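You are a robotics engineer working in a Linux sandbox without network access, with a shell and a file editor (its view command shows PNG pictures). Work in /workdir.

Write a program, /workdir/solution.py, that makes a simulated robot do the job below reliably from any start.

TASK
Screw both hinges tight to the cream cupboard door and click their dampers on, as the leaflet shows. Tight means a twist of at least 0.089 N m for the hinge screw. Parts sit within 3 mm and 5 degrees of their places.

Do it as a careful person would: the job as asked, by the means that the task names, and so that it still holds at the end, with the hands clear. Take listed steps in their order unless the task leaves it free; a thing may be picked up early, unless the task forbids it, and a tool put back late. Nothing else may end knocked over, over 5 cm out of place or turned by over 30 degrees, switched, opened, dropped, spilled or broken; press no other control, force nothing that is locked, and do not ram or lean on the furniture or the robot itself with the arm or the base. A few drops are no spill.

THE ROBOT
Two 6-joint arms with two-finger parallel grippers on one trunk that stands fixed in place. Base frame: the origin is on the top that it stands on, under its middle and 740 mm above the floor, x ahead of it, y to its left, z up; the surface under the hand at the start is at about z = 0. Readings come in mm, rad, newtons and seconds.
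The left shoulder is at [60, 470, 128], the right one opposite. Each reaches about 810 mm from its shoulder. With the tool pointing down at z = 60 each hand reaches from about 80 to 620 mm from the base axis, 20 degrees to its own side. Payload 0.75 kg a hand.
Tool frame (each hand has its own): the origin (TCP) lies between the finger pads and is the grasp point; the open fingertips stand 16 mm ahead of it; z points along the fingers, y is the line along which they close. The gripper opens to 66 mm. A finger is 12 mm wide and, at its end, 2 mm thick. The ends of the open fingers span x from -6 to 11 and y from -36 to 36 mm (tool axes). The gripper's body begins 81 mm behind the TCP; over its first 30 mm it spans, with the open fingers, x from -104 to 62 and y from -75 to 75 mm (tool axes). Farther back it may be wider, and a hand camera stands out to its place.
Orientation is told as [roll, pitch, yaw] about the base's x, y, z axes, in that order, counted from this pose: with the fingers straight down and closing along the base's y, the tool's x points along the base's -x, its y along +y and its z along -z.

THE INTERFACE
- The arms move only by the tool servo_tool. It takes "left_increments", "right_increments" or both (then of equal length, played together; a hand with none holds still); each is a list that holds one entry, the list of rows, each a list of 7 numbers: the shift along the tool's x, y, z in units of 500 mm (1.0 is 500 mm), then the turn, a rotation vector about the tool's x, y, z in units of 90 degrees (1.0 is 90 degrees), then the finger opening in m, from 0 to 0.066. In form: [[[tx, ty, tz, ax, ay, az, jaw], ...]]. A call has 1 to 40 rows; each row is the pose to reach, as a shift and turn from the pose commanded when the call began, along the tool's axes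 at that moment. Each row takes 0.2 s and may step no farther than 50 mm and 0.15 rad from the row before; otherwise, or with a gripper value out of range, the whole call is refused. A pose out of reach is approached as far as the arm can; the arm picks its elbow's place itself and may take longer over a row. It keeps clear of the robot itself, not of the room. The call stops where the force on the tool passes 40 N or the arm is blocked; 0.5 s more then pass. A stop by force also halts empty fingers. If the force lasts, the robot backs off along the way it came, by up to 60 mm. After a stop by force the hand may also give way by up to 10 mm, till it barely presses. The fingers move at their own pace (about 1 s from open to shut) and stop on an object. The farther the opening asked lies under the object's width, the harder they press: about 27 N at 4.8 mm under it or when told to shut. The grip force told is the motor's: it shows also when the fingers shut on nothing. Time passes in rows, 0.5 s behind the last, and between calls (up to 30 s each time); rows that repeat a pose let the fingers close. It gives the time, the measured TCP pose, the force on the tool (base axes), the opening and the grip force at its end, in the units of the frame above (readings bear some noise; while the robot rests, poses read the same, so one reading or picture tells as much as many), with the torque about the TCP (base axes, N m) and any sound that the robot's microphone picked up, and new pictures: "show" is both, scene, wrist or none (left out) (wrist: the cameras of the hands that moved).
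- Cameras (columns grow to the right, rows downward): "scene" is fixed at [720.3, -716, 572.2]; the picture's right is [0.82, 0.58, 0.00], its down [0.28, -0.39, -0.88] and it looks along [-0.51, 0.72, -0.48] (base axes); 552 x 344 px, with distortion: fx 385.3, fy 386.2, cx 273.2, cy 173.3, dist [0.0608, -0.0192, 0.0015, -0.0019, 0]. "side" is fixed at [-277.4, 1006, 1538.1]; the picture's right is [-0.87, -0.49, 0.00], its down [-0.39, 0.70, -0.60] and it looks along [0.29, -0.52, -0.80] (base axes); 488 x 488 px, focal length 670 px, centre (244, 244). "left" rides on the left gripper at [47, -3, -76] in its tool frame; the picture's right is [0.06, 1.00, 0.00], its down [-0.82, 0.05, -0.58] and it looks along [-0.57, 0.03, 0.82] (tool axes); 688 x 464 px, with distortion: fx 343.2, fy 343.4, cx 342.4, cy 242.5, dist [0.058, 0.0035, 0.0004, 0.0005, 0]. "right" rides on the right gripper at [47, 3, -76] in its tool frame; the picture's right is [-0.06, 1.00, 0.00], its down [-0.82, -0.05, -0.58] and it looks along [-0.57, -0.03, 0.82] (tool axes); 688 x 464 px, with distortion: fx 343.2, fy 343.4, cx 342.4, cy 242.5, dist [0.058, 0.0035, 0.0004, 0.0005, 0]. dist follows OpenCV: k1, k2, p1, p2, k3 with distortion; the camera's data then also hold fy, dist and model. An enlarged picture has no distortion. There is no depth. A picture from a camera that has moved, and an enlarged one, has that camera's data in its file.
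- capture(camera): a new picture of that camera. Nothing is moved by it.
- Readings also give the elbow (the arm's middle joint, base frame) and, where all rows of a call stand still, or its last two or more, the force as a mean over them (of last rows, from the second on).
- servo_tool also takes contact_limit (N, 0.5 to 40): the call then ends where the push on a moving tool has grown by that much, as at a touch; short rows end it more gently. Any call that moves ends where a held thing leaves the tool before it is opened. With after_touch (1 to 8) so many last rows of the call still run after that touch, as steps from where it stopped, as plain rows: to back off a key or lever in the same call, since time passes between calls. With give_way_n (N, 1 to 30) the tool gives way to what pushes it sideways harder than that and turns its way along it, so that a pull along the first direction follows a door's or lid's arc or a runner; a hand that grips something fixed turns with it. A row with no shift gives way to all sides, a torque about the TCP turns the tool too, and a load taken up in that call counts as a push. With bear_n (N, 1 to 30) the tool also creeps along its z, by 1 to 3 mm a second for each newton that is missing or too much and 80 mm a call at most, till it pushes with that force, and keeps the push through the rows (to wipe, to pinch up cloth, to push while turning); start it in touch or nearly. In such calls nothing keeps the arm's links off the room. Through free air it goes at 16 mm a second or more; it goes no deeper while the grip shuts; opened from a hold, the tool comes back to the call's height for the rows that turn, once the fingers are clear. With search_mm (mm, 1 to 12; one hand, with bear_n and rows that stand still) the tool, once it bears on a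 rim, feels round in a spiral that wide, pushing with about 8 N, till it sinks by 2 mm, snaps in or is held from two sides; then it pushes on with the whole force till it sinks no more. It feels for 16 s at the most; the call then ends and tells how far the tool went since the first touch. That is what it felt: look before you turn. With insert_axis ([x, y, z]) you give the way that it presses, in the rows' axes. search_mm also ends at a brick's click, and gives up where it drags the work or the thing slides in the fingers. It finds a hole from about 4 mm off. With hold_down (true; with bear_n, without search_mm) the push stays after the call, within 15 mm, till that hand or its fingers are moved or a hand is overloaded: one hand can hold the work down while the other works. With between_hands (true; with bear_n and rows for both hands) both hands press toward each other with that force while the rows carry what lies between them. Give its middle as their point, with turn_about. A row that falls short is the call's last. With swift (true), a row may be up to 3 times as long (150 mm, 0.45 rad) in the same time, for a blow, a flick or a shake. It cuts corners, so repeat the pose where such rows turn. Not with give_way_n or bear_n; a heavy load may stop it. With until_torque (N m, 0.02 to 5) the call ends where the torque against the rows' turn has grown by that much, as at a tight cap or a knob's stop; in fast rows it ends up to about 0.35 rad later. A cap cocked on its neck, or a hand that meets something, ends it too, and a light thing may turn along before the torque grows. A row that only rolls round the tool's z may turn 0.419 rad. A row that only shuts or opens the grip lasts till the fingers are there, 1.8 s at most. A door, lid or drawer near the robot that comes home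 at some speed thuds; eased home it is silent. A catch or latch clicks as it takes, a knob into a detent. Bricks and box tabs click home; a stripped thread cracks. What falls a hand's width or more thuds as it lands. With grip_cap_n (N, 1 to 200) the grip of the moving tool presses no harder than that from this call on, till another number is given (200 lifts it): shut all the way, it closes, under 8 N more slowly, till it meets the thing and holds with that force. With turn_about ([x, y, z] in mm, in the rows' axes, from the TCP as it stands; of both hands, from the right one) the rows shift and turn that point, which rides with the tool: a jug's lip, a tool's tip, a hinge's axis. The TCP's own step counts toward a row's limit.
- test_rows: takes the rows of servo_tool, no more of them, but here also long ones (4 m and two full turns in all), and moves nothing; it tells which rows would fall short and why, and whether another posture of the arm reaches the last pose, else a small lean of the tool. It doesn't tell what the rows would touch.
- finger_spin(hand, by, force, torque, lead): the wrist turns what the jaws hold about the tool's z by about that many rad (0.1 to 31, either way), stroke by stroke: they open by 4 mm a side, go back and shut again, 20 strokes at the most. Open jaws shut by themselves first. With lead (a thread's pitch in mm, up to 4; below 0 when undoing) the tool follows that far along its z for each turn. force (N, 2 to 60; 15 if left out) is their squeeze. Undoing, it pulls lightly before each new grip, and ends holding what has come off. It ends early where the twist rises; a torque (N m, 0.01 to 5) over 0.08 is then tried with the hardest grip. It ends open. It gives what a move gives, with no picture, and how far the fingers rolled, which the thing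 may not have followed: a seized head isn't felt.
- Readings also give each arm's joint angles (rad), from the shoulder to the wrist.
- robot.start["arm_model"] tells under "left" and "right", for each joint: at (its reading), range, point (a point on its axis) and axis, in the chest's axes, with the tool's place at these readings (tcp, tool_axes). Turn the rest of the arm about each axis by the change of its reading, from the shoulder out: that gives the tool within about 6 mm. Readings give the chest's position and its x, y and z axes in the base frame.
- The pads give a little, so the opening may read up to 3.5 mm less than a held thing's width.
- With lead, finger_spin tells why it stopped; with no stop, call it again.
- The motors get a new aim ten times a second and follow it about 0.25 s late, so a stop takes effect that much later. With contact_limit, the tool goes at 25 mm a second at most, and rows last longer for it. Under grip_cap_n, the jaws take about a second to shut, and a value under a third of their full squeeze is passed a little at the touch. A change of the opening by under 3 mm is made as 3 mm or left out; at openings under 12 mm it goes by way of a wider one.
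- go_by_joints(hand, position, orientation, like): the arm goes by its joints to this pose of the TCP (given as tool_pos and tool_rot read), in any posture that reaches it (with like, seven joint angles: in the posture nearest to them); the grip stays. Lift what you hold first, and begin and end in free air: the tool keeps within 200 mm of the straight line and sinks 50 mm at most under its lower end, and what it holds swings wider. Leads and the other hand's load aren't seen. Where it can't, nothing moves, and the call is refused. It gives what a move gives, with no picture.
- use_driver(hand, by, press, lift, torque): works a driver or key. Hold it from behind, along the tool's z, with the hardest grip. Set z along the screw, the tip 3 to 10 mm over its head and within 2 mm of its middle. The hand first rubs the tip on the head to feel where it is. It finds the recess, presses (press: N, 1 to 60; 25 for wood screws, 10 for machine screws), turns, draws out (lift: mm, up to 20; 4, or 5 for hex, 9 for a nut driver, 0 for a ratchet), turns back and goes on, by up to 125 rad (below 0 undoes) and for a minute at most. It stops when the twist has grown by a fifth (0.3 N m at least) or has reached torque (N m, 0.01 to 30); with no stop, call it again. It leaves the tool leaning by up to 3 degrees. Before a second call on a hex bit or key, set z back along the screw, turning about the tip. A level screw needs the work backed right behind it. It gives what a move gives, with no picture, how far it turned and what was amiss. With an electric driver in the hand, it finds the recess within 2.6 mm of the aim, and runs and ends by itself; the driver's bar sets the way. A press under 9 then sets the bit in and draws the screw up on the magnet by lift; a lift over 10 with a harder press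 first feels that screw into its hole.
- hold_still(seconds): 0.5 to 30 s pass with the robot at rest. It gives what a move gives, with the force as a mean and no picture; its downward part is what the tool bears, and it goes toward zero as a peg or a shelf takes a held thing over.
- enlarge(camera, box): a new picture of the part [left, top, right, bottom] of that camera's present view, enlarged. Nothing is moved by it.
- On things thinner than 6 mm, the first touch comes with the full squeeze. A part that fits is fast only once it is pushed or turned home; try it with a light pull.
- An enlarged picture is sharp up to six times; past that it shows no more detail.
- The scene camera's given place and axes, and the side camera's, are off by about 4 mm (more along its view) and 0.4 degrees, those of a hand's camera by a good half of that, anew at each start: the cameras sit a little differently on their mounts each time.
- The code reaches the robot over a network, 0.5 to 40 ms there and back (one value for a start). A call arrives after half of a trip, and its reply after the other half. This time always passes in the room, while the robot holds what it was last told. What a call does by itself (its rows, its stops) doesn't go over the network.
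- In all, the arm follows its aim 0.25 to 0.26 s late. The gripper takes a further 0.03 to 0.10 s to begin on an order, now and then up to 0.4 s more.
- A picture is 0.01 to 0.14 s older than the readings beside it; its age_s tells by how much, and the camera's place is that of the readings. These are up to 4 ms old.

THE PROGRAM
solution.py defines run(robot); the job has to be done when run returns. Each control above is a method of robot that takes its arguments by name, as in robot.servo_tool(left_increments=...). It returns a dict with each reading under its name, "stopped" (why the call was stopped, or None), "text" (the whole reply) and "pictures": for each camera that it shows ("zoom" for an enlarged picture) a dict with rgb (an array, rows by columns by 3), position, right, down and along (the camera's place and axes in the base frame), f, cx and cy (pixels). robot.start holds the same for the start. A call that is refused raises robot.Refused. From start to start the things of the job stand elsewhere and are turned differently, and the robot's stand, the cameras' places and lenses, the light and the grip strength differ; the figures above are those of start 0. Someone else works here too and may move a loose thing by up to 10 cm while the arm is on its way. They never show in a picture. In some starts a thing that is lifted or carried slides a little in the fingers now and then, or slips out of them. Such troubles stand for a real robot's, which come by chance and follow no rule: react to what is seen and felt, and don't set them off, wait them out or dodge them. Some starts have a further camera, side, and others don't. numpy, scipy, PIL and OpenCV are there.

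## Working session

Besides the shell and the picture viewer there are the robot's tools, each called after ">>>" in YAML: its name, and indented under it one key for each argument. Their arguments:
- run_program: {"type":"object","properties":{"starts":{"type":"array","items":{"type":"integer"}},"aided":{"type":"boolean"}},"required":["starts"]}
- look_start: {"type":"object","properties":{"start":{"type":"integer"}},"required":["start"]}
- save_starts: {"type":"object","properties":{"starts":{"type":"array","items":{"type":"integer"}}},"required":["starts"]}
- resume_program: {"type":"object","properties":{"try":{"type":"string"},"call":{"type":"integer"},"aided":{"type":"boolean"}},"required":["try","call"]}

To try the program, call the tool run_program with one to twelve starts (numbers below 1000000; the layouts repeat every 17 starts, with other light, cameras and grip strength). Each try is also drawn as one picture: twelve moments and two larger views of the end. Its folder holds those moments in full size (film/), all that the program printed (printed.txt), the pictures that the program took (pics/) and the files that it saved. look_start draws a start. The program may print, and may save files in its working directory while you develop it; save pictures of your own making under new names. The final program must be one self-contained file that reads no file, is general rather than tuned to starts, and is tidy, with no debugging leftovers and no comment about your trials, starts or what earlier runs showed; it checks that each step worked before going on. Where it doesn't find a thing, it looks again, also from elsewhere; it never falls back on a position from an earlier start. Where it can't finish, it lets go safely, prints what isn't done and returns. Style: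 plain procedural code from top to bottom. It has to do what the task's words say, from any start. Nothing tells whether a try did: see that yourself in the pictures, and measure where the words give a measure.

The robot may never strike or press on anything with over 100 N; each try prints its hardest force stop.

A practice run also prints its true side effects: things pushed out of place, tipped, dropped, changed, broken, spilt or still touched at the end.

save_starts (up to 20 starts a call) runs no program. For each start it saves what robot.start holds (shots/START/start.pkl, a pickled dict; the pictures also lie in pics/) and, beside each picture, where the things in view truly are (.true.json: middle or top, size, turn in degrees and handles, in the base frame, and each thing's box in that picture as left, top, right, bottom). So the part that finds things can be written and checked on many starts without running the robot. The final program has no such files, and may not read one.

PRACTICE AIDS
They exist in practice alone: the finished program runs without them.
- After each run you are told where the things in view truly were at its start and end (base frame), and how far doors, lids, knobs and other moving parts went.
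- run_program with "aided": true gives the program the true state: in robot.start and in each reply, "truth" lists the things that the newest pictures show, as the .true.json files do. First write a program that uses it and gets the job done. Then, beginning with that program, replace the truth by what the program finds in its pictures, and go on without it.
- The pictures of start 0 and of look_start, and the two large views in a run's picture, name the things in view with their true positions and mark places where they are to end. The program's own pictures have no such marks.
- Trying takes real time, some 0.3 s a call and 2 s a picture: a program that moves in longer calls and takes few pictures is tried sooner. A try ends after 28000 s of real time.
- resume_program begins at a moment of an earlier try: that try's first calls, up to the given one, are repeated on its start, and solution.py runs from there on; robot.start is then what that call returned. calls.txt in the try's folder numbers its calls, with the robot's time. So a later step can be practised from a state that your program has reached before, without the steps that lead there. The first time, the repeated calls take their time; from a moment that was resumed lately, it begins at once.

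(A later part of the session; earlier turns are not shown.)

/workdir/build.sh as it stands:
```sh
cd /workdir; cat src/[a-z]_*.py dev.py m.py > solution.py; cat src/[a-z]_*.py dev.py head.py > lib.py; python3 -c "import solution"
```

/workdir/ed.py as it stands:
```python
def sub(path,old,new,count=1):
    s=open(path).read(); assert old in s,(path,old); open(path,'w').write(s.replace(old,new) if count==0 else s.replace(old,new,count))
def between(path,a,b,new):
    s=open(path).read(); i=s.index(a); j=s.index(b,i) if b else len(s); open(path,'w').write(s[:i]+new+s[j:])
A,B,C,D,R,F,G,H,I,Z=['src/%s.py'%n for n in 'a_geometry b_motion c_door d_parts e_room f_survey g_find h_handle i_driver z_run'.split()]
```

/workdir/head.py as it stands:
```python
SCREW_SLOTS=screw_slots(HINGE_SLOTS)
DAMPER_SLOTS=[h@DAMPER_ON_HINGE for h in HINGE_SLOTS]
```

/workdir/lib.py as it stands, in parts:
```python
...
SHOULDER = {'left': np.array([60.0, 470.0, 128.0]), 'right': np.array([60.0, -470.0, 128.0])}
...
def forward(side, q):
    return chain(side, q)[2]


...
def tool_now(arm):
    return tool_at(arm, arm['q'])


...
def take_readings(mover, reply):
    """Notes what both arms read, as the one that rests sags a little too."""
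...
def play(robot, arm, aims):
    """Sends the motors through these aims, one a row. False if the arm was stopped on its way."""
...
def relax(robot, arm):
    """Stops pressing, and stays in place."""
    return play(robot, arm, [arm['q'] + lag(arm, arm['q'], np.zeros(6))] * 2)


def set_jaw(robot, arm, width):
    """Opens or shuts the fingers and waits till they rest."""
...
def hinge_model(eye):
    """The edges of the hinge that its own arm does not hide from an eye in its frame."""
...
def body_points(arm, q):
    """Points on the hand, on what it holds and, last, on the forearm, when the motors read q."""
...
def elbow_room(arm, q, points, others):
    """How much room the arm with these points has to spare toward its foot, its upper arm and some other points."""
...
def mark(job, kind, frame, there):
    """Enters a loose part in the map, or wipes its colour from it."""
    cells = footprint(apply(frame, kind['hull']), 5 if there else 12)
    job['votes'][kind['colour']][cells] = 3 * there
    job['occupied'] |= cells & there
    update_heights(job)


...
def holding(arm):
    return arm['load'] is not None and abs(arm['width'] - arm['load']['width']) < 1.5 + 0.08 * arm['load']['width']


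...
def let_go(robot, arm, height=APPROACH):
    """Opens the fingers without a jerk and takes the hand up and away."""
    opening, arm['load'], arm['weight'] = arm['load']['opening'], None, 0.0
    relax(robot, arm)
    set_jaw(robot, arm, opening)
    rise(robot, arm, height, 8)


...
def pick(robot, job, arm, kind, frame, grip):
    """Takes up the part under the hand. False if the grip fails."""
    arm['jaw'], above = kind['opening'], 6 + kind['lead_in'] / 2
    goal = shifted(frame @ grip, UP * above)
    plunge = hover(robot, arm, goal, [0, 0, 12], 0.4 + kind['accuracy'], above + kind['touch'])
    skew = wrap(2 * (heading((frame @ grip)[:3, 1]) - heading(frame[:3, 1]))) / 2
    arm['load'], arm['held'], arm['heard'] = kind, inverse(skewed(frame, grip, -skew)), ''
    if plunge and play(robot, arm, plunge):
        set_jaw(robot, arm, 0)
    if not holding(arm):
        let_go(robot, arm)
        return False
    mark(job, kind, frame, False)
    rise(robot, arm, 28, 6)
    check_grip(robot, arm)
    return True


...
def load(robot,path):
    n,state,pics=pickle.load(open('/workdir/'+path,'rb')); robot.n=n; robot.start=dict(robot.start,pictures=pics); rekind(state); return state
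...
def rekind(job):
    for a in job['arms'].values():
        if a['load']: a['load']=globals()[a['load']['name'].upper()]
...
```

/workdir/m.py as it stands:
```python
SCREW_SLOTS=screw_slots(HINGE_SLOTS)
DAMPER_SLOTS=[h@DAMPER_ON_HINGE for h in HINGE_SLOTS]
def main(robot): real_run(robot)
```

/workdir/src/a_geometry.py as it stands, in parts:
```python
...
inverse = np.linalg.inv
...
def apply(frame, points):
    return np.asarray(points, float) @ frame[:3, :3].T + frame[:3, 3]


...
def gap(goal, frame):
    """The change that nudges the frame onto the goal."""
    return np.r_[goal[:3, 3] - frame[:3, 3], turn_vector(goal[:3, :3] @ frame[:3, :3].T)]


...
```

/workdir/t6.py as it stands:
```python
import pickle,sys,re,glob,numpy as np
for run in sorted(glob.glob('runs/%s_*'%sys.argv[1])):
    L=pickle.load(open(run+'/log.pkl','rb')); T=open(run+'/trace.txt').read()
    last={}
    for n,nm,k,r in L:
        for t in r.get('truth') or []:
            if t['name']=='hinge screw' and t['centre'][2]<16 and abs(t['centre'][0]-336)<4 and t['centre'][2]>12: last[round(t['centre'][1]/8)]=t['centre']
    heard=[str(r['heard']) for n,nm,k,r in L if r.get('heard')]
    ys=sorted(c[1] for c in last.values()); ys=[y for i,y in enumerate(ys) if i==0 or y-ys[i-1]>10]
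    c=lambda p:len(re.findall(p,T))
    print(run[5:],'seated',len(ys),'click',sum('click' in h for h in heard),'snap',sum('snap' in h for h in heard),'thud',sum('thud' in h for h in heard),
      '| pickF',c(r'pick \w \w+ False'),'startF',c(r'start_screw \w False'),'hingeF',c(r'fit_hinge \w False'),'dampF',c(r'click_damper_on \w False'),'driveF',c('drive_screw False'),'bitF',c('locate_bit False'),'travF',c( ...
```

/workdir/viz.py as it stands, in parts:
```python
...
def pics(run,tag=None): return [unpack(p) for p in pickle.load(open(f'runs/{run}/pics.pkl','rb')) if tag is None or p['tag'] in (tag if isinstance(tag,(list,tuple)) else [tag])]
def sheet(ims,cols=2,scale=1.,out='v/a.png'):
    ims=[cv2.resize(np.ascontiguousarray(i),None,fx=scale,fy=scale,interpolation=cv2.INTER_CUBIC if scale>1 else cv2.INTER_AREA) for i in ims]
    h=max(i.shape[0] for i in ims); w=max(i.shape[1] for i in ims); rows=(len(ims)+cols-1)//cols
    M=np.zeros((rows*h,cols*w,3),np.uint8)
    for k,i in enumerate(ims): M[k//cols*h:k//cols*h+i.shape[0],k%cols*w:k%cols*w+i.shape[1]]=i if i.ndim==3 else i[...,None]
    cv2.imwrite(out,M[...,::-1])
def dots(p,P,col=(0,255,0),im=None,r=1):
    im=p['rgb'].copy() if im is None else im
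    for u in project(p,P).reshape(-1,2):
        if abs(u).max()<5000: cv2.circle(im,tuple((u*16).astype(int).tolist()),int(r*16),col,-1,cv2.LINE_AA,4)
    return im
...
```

```bash
cd /workdir; python3 t6.py 063; for s in 304 332; do echo == $s; grep -n -B7 -A6 "STOP" runs/063_start$s/trace.txt | grep -v best_fit | cut -c1-230; done
```

```text
063_start304 seated 4 click 4 snap 2 thud 0 | pickF 1 startF 0 hingeF 0 dampF 0 driveF 0 bitF 0 travF 0 STOP 1 lay 4 layNone 0 surv 0
063_start305 seated 4 click 4 snap 2 thud 0 | pickF 0 startF 0 hingeF 0 dampF 0 driveF 0 bitF 0 travF 0 STOP 0 lay 4 layNone 0 surv 1
063_start307 seated 4 click 4 snap 2 thud 0 | pickF 0 startF 0 hingeF 0 dampF 0 driveF 0 bitF 0 travF 0 STOP 0 lay 5 layNone 0 surv 0
063_start321 seated 4 click 4 snap 2 thud 0 | pickF 0 startF 0 hingeF 0 dampF 0 driveF 0 bitF 0 travF 0 STOP 0 lay 6 layNone 0 surv 0
063_start322 seated 4 click 4 snap 2 thud 0 | pickF 0 startF 2 hingeF 0 dampF 0 driveF 0 bitF 0 travF 0 STOP 0 lay 5 layNone 0 surv 1
063_start329 seated 4 click 4 snap 2 thud 0 | pickF 0 startF 0 hingeF 0 dampF 0 driveF 0 bitF 0 travF 0 STOP 0 lay 3 layNone 0 surv 0
063_start330 seated 4 click 4 snap 2 thud 0 | pickF 0 startF 1 hingeF 0 dampF 0 driveF 0 bitF 0 travF 0 STOP 0 lay 5 layNone 0 surv 1
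063_start331 seated 4 click 4 snap 2 thud 0 | pickF 1 startF 0 hingeF 0 dampF 0 driveF 0 bitF 0 travF 0 STOP 0 lay 3 layNone 0 surv 1
063_start332 seated 4 click 4 snap 2 thud 0 | pickF 0 startF 0 hingeF 0 dampF 0 driveF 0 bitF 0 travF 0 STOP 1 lay 4 layNone 0 surv 0
063_start333 seated 4 click 4 snap 2 thud 0 | pickF 1 startF 0 hingeF 0 dampF 0 driveF 0 bitF 0 travF 0 STOP 1 lay 4 layNone 0 surv 1
063_start334 seated 4 click 4 snap 2 thud 0 | pickF 0 startF 2 hingeF 0 dampF 0 driveF 0 bitF 0 travF 0 STOP 0 lay 3 layNone 0 surv 1
063_start335 seated 4 click 4 snap 2 thud 0 | pickF 0 startF 0 hingeF 0 dampF 0 driveF 0 bitF 0 travF 0 STOP 0 lay 3 layNone 0 surv 0
== 304
254-377-377 relay_way 2.37 r <[-270.  -315.     4.4] z[0.04 0.99 0.16]>
255-377-377 choose_way r None
257-379-379 relay_way 14.11 r <[-261.  -333.     4.4] z[-0.38  0.91  0.16]>
258-379-379 choose_way r None
260-381-383 hover r True at [-201.92 -329.31   15.84] miss [-0.08  0.8   0.03]
261:383-384 play STOP r stopped in row 6 (right hand): the force on the tool passed its limit at 40 N (the readings are from after the stop); the commanded pose is now the measured one () [-203.62 -328.84    8.55] 19.20
262-384   play in pick nose [-217.69 -321.77    8.34] tips [-203.62 -328.84    8.55] F (0.00 -1.00 3.50) 
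263-381-387 pick r screw False [-204.44 -330.59    4.16] w 19.70
265-390-390 relay_way 3.45 r <[-297.  -231.     4.4] z[-0.34  0.93  0.16]>
266-390-390 choose_way r None
== 332
12-121-121 hint hinge [-189.  453.    0.]
14-123-123 relay_way 5.39 l <[-267.   12.   17.] z[-0.04  0.2   0.98]>
15-123-123 choose_way l None
17-126-128 hover l True at [-161.39  425.72   28.71] miss [0.03 0.65 0.32]
18-129   play in pick nose [-183.23  454.88    6.09] tips [-159.93  424.42   14.1 ] F (-6.50 4.50 24.20) 
19:129-130 play STOP l stopped in row 1 (left hand): the force on the tool passed its limit at 52 N (the readings are from after the stop); the commanded pose is now the measured one () [-164.15  422.04   12.62] 25.70
21-134-134 find_load l True held [-33.39   0.35   5.29] p-21 skew1 w 16.30 at [-186.66  448.26   45.69]
22-126-134 pick l hinge True [-182.84  452.65   17.43] w 16.30
23-134-134 relay_way 5.51 l <[-324.  129.   17.] z[ 0.08 -0.19  0.98]>
25-139-139 find_load l True held [-33.5    0.06  15.72] p-13 skew0 w 16.30 at [-323.52  128.2    31.87]
```

```bash
cd /workdir; cat viz.py | head -60; python3 - <<'E'
from lib import *
import pickle
for run,ns,side in (('063_start304',(383,384,385),'right'),('063_start332',(128,129,130,131),'left')):
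    L=pickle.load(open(f'runs/{run}/log.pkl','rb'))
    n0,job,_=pickle.load(open(f'runs/{run}/cal.pkl','rb')); rekind(job); arm=job['arms'][side]
    print(run,'offset',arm['offset'])
    for n,nm,k,r in L:
        if n in ns and side+'_tool_pos' in r:
            take_readings(arm,r); arm['jaw']=arm['width']
            pts=body_points(arm,arm['q']); t=tool_now(arm)
            print(n,nm,'q',arm['q'],'room',elbow_room(arm,arm['q'],pts,np.array([[0,0,5000.]])),'F',r[side+'_ft_force'],'M',r[side+'_moment'],'w',arm['width'])
            tb=forward(side,arm['q']+arm['offset']); print('   tool',tb[:3,3]-SHOULDER[side]*[1,1,0],'x',tb[:3,0],'y',tb[:3,1],'z',tb[:3,2])
E
```

```text
from lib import *
def unpack(p):
    if p['rgb'].ndim==3: return p
    rgb=cv2.imdecode(p['rgb'],1); return dict(p,rgb=rgb,free=np.unpackbits(p['free'])[:rgb.shape[0]*rgb.shape[1]].reshape(rgb.shape[:2]).astype(np.float32))
def pics(run,tag=None): return [unpack(p) for p in pickle.load(open(f'runs/{run}/pics.pkl','rb')) if tag is None or p['tag'] in (tag if isinstance(tag,(list,tuple)) else [tag])]
def sheet(ims,cols=2,scale=1.,out='v/a.png'):
    ims=[cv2.resize(np.ascontiguousarray(i),None,fx=scale,fy=scale,interpolation=cv2.INTER_CUBIC if scale>1 else cv2.INTER_AREA) for i in ims]
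    h=max(i.shape[0] for i in ims); w=max(i.shape[1] for i in ims); rows=(len(ims)+cols-1)//cols
    M=np.zeros((rows*h,cols*w,3),np.uint8)
    for k,i in enumerate(ims): M[k//cols*h:k//cols*h+i.shape[0],k%cols*w:k%cols*w+i.shape[1]]=i if i.ndim==3 else i[...,None]
    cv2.imwrite(out,M[...,::-1])
def dots(p,P,col=(0,255,0),im=None,r=1):
    im=p['rgb'].copy() if im is None else im
    for u in project(p,P).reshape(-1,2):
        if abs(u).max()<5000: cv2.circle(im,tuple((u*16).astype(int).tolist()),int(r*16),col,-1,cv2.LINE_AA,4)
    return im
def flat(p,F,x0,x1,y0,y1,s=8,g=10):
    xs=np.arange(x0,x1,1/s); ys=np.arange(y1,y0,-1/s); X,Y=np.meshgrid(xs,ys)
    im=np.ascontiguousarray(sample(p['rgb'],project(p,apply(F,np.stack([X,Y,0*X],-1)))))
    if g:
        for x in np.arange(np.ceil(x0/g)*g,x1,g):
            for y in np.arange(np.ceil(y0/g)*g,y1,g): cv2.drawMarker(im,(int(round((x-x0)*s)),int(round((y1-y)*s))),(0,255,0),cv2.MARKER_CROSS,15 if x==0 and y==0 else 5)
    return im
def tri(obs):
    A=np.zeros((3,3));b=np.zeros(3);L=[]
    for p,u in obs:
        d=rays(p,u)[0]; d/=norm(d); M=np.eye(3)-np.outer(d,d); A+=M; b+=M@p['pose'][:3,3]; L.append((M,p['pose'][:3,3]))
    x=np.linalg.solve(A,b); return x,[round(norm(M@(x-o)),2) for M,o in L]
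def state(run,name): return pickle.load(open(f'runs/{run}/{name}.pkl','rb'))[1]
def hmap(H):
    lv=np.digitize(H,[1,13,19,23,33,46,76,121,181,236]); pal=np.array([[0,0,0],[0,0,200],[60,60,60],[0,140,255],[0,220,220],[0,220,0],[200,220,0],[255,160,0],[255,60,0],[255,0,200],[255,255,255]],np.uint8)
    return pal[lv][::-1,::-1]
import json,glob
def truths(s):
    th={}
    for f in glob.glob(f'shots/{s}/pics/*.true.json'):
        for t in json.load(open(f))['things']: th[(t['name'],tuple(t['centre']))]=t
    T=list(th.values()); d=[t for t in T if t['name']=='cupboard door'][0]['centre']
    for t in T: t['p']=np.array(t['centre'])-[d[0],d[1],0]
    return T,d
def replay(run):
    j=state(run,'cal')
    for a in j['arms'].values(): calibrate(a)
    j.update(tall=np.full(FLOOR.shape, TALL), occupied=np.ones(FLOOR.shape, bool), sightings=np.zeros(FLOOR.shape),votes={colour: np.zeros(FLOOR.shape) for colour in COLOUR_HEIGHTS})
    left, right = j['arms'].values()
    ahead, aside, _ = np.moveaxis(apply(inverse(left['base']), CELLS), -1, 0)
    j['bench'] = ((ahead > 30) & (ahead < 720) & (abs(aside) < 620) & (disc(shoulder_of(left), 680) | disc(shoulder_of(right), 680) | (FLOOR > 0)))
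    for p in pics(run,'survey'):
        a=j['arms'][p['side']]; p['pose']=tool_at(a,p['q'])@a['mount']; note_picture(j,a,p)
    map_tall_things(j); return j
def vmap(j,T=()):
    im=hmap(j['heights'])[::-1,::-1]//2
    m=j['votes']['metal']*j['occupied']; o=j['votes']['orange']*j['occupied']
    im[m>0]=(200,200,0); im[m>1]=(255,255,255); im[o>0]=(255,0,0); im[~j['bench']]//=2
    im=np.ascontiguousarray(im)
    for t in T:
        if t['name']=='hinge screw': cv2.circle(im,tuple(int(v) for v in cell_of(t['p'])[::-1]),8,(0,255,0),1)
    return im[::-1,::-1]
def at_call(run,n,name='screws'):
    class Ro: pass
063_start304 offset [ 0.01 -0.   -0.   -0.06  0.02 -0.03]
383 servo_tool q [ 0.22 -0.04  2.46  0.49  1.04  0.43] room [  28.47   87.97 4593.59] F [-0.2, 1.1, 5.1] M [-0.1, 0.1, -0.03] w 19.7
   tool [169.1  113.82  28.37] x [-0.82  0.36  0.44] y [0.44 0.89 0.11] z [-0.35  0.29 -0.89]
384 servo_tool q [ 0.21 -0.03  2.47  0.5   1.03  0.4 ] room [  26.64   88.12 4593.86] F [0.0, -1.0, 3.5] M [0.07, -0.09, -0.1] w 19.2
   tool [168.8  113.05  24.6 ] x [-0.83  0.35  0.44] y [0.44 0.89 0.12] z [-0.35  0.3  -0.89]
385 servo_tool q [ 0.21 -0.03  2.47  0.5   1.03  0.4 ] room [  26.64   88.12 4593.86] F [-0.3, -1.4, 3.4] M [0.05, 0.01, -0.09] w 19.2
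   tool [168.8  113.05  24.6 ] x [-0.83  0.35  0.44] y [0.44 0.89 0.12] z [-0.35  0.3  -0.89]
063_start332 offset [-0.01 -0.01 -0.    0.03  0.05  0.01]
128 servo_tool q [-0.17 -0.36  2.63 -0.22  0.7  -2.29] room [  32.4    40.61 4599.26] F [1.4, 0.1, 4.3] M [0.07, 0.17, 0.03] w 38.1
   tool [199.77 -60.8   42.48] x [ 0.61 -0.77  0.19] y [-0.78 -0.62  0.  ] z [ 0.12 -0.15 -0.98]
129 servo_tool q [-0.17 -0.32  2.65 -0.24  0.65 -2.26] room [  26.11   41.66 4596.49] F [-6.5, 4.5, 24.2] M [-0.3, 0.74, -0.28] w 38.2
   tool [200.9 -61.5  31.8] x [ 0.6  -0.78  0.19] y [-0.79 -0.61  0.  ] z [ 0.12 -0.15 -0.98]
130 servo_tool q [-0.17 -0.31  2.65 -0.24  0.66 -2.26] room [  24.9    39.7  4596.25] F [2.0, -0.1, -4.1] M [0.02, -0.19, 0.04] w 25.7
   tool [196.99 -63.81  30.31] x [ 0.6  -0.78  0.19] y [-0.79 -0.61  0.02] z [ 0.1  -0.16 -0.98]
131 servo_tool q [-0.17 -0.32  2.65 -0.24  0.66 -2.25] room [  24.63   40.19 4596.32] F [4.3, 0.4, -0.8] M [0.15, -0.1, 0.13] w 16.3
   tool [197.37 -62.66  30.5 ] x [ 0.6  -0.78  0.19] y [-0.79 -0.61  0.02] z [ 0.1  -0.16 -0.98]
```

```bash
cd /workdir; python3 - <<'E'
from viz import *
P=[p for p in pics('063_start332') if 120<=p['n']<=136]
print([(p['n'],p['tag']) for p in P])
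ims=[]
for p in P[:4]:
    im=p['rgb'].copy()
    for f in p.get('fits',[]):
        e=hinge_model(apply(inverse(f[2]),p['pose'][:3,3]))[0]; im=dots(p,apply(f[2],e),im=im); print(p['n'],f[1],f[2][:3,3],f[2][:3,0])
    ims.append(im)
sheet(ims,2,0.9)
E
sed -n 12,22p runs/063_start332/trace.txt | cut -c1-200
```

```text
[(121, 'inspect'), (123, 'inspect'), (126, 'approach'), (134, 'check_grip')]
121 0.2902690702014499 [-126.89  130.45    4.34] [ 0.09 -0.24  0.97]
121 0.2743980830974793 [-127.75  131.13    4.34] [ 0.1  -0.22  0.97]
121 0.18088789887371517 [-129.37  137.63   12.99] [-0.67 -0.02  0.74]
121 0.24465496189454022 [-130.98  147.54   12.85] [ 0.25 -0.65  0.71]
123 0.7341164928494077 [-182.79  451.75   17.93] [-0.6   0.78  0.19]
126 0.810420036315918 [-182.84  452.65   17.43] [-0.6   0.77  0.2 ]
134 0.5161442756652832 [-186.66  448.26   45.69] [-0.6   0.78  0.19]
121-121 hint hinge [-189.  453.    0.]
123-123 best_fit hinge_model q 0.73 <[-182.8  451.7   17.9] z[ 0.11 -0.15  0.98]> d 
123-123 relay_way 5.39 l <[-267.   12.   17.] z[-0.04  0.2   0.98]>
123-123 choose_way l None
126-126 best_fit hinge_model q 0.81 <[-182.8  452.7   17.4] z[ 0.12 -0.16  0.98]> d 
126-128 hover l True at [-161.39  425.72   28.71] miss [0.03 0.65 0.32]
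129   play in pick nose [-183.23  454.88    6.09] tips [-159.93  424.42   14.1 ] F (-6.50 4.50 24.20) 
129-130 play STOP l stopped in row 1 (left hand): the force on the tool passed its limit at 52 N (the readings are from after the stop); the commanded pose is now the measured one () [-164.15  422.04 
134-134 best_fit hinge_model q 0.52 <[-186.7  448.3   45.7] z[ 0.12 -0.14  0.98]> d [ 0.26 -0.89 -1.35]
134-134 find_load l True held [-33.39   0.35   5.29] p-21 skew1 w 16.30 at [-186.66  448.26   45.69]
126-134 pick l hinge True [-182.84  452.65   17.43] w 16.30
```

View /workdir/v/a.png

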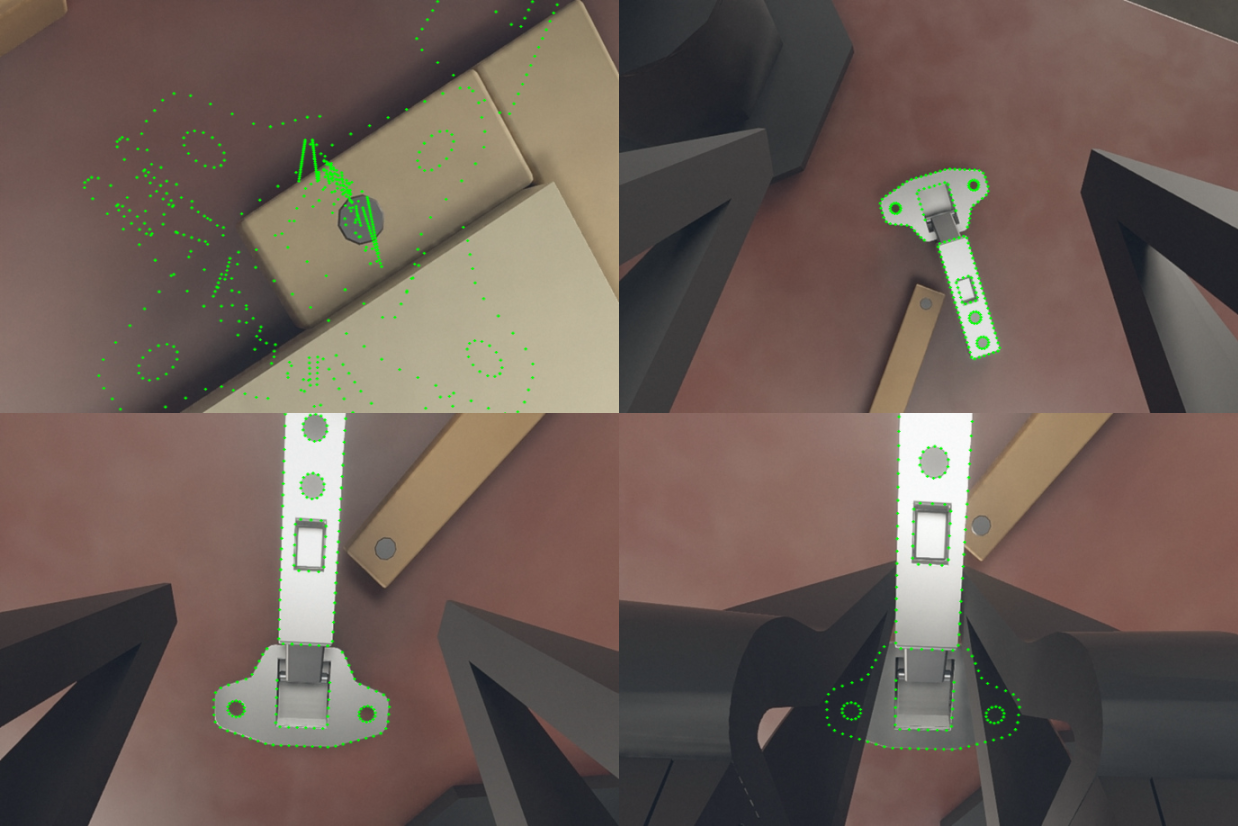

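```bash
cd /workdir; grep -n -B4 -A3 "STOP" runs/063_start333/trace.txt | grep -v best_fit | cut -c1-260; for s in 322 334 330; do echo == $s; grep -B14 "start_screw . False" runs/063_start$s/trace.txt | grep -v "best_fit\|register" | cut -c1-170; done
```

```text
76-196-196 relay_way 7.97 r <[-201.  -477.     4.4] z[ 0.98 -0.11  0.16]>
77-196-196 choose_way r None
79:199-200 play STOP r None (right hand out of reach, approached as far as the arm can) [-236.27 -409.7    25.63] 20.20
80-199-200 hover r False at [-235.68 -408.21   29.29] miss [ 0.57  0.66 13.62]
81-199-203 pick r screw False [-236.44 -411.61    3.88] w 20.20
== 322
375-375 find_load r True held [ 2.3   0.08 13.97] p50 skew-1 w 8.10 at [ -95.15 -124.27   40.2 ]
373-375 sight_screw r blind None held [ 2.12  0.05 14.56] p52 skew-1 w 8.10 tip [-0.13  0.03  4.18] axis [-0.  0.  1.]
376   play in push_screw_in nose [ -94.19 -123.44   16.34] tips [ -92.23 -122.02   32.14] F (0.40 0.70 5.30) 
377-377 find_load r True held [-1.5   0.12 12.  ] p48 skew-3 w 8.10 at [ -94.13 -123.24   35.77]
379-379 find_load r True held [-1.25  0.14 11.76] p45 skew-2 w 8.10 at [ -92.04 -124.26   47.62]
277-380 push_screw_in r False [ -94.5 -124.    30.6] 
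267-380 start_screw r False [ -94.5 -124.    30.6] 
--
503-504 push_screw_in r False [-94.5 124.   30.6] 
506-506 find_load r True held [ 2.89 -0.34 14.35] p56 skew11 w 8.10 at [-93.91 123.88  57.18]
506-508 post_watcher l True [154.66 120.72  80.19] [ 52.37 -88.63  52.81]
508-516 hover r True at [-94.51 124.22  26.62] miss [-0.01  0.22  1.52]
518-518 find_load r True held [ 3.02 -0.14 13.98] p56 skew11 w 8.10 at [-94.56 123.6   41.41]
516-518 sight_screw r blind None held [ 1.71 -0.24 16.18] p67 skew11 w 8.10 tip [ 0.04 -0.65  5.7 ] axis [-0.09  0.16  0.98]
506-519 push_screw_in r False [-94.5 124.   30.6] 
457-519 start_screw r False [-94.5 124.   30.6] 
== 334
299-307 survey_again 
307-307 hint screw [-306. -174.    0.]
309-309 choose_way r 0
312-316 hover r True at [-306.94 -176.34   16.74] miss [-0.1   0.54  0.24]
317   play in pick nose [-296.85 -160.72    1.79] tips [-304.99 -173.87    2.09] F (-1.80 -5.40 10.10) 
321-321 find_load r True held [ 1.58  0.48 13.44] p43 skew-7 w 8.00 at [-305.47 -171.26   34.46]
312-321 pick r screw True [-305.2  -174.27    4.87] w 8.00
321-321 start_screw r False [-94.5 124.   30.6] 
321-321 relay_way 3.21 r <[-291.  -225.     4.4] z[-0.97  0.19  0.16]>
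323-323 find_load r True held [ 1.62  0.51 13.32] p42 skew-7 w 8.00 at [-290.98 -225.51   28.87]
321-327 lay_down <[-291.  -225.     4.4] z[-0.97  0.19  0.16]>
327-327 choose_way r 0
329-331 hover r True at [-294.06 -223.29   16.75] miss [-0.39 -0.18  0.62]
332   play in pick nose [-276.21 -225.73    0.22] tips [-291.28 -222.64    1.8 ] F (-2.60 0.60 10.10) 
336-336 find_load r True held [ 2.85  0.48 14.19] p48 skew-5 w 8.00 at [-289.42 -220.34   33.09]
329-336 pick r screw True [-290.73 -223.75    4.27] w 8.00
336-336 start_screw r False [-94.5 124.   30.6] 
== 330
377-377 find_load l True held [ 1.27  0.08 14.04] p59 skew0 w 7.80 at [-95.17 124.48  39.81]
375-377 sight_screw l blind None held [ 0.84  0.08 13.58] p61 skew0 w 7.80 tip [-0.39  1.13  4.63] axis [-0.02 -0.03  1.  ]
377-383 hover l True at [-94.37 124.09  25.07] miss [ 0.13  0.09 -0.03]
383-385 sight_screw l blind l held [ 0.84  0.08 13.58] p61 skew0 w 7.80 tip [0.13 0.09 4.27] axis [0. 0. 1.]
385-390 hover l True at [-94.52 123.83  25.35] miss [-0.02 -0.17  0.25]
390-392 sight_screw l blind l held [ 0.84  0.08 13.58] p61 skew0 w 7.80 tip [-0.02 -0.17  4.55] axis [ 0. -0.  1.]
321-393 push_screw_in l False [-94.5 124.   30.6] 
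282-395 start_screw l False [-94.5 124.   30.6] 
```

```bash
cd /workdir; python3 - <<'E'
from ed import *
sub(H,"""    if plunge and play(robot, arm, plunge):
        set_jaw(robot, arm, 0)
    if not holding(arm):
        let_go(robot, arm)
        return False
    mark(""","""    if plunge and play(robot, arm, plunge):
        if gap(tool_now(arm), frame @ grip)[2] > 2:       # a finger has come down on something
            relax(robot, arm)
        set_jaw(robot, arm, 0)
    if not holding(arm):
        let_go(robot, arm)
        return False
    mark(""")
E
ls -d runs/*/ | sed 's/_start.*//' | sort | uniq -c | awk '$2>"runs/044"{printf "%s:%s ",substr($2,6),$1}'; echo; grep -c "" /dev/null; python3 - <<'E'
import glob,pickle,re,numpy as np
n=0
for f in sorted(glob.glob('/workdir/runs/0[4-6][0-9]_*/log.pkl')):
    try: L=pickle.load(open(f,'rb'))
    except Exception: continue
    if len(L)<300: continue
    n+=1; prev={}
    for i,nm,k,r in L:
        for s in ('left','right'):
            w=r.get(s+'_grip_width')
            if w is None: continue
            rows=k.get(s+'_increments')
            if rows and rows[0][-1][6]==0 and prev.get(s,(0,1))[1]==0 and 6<prev[s][0]<45 and w<prev[s][0]-3 and np.abs(np.array(rows[0])[:,:6]).max()>1e-3:
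                print(f[14:27],i,s,'w',prev[s][0],'->',w,'z',r[s+'_tool_pos'][2],(r['stopped'] or '')[:70],r.get('heard',''))
            if rows: prev[s]=(w,rows[0][-1][6])
print(n)
E
```

```text
045:1 046:1 047:1 048:1 049:1 050:6 051:1 052:1 053:1 054:1 055:12 056:1 057:1 058:12 059:1 060:11 061:1 062:1 063:12 
0
041_start1/lo 390 left w 7.6 -> 0.0 z 30.7 stopped in row 9 (left hand): the held thing left the tool; the comman 
041_start4/lo 337 right w 7.6 -> 0.0 z 31.7 stopped in row 22 (right hand): the force on the tool passed its limit 
050_start13/l 186 left w 16.1 -> 0.0 z 52.3 stopped in row 6 (left hand): the held thing left the tool; the comman 
050_start13/l 687 left w 22.4 -> 0.0 z 48.8 stopped in row 6 (left hand): the held thing left the tool; the comman 
055_start216/ 143 left w 16.5 -> 0.0 z 52.8 stopped in row 6 (left hand): the held thing left the tool; the comman 
57
```

```bash
cd /workdir; sh build.sh; python3 lint.py 120 v | tail -1; cp -r src src_063
```

```text
long 0
```

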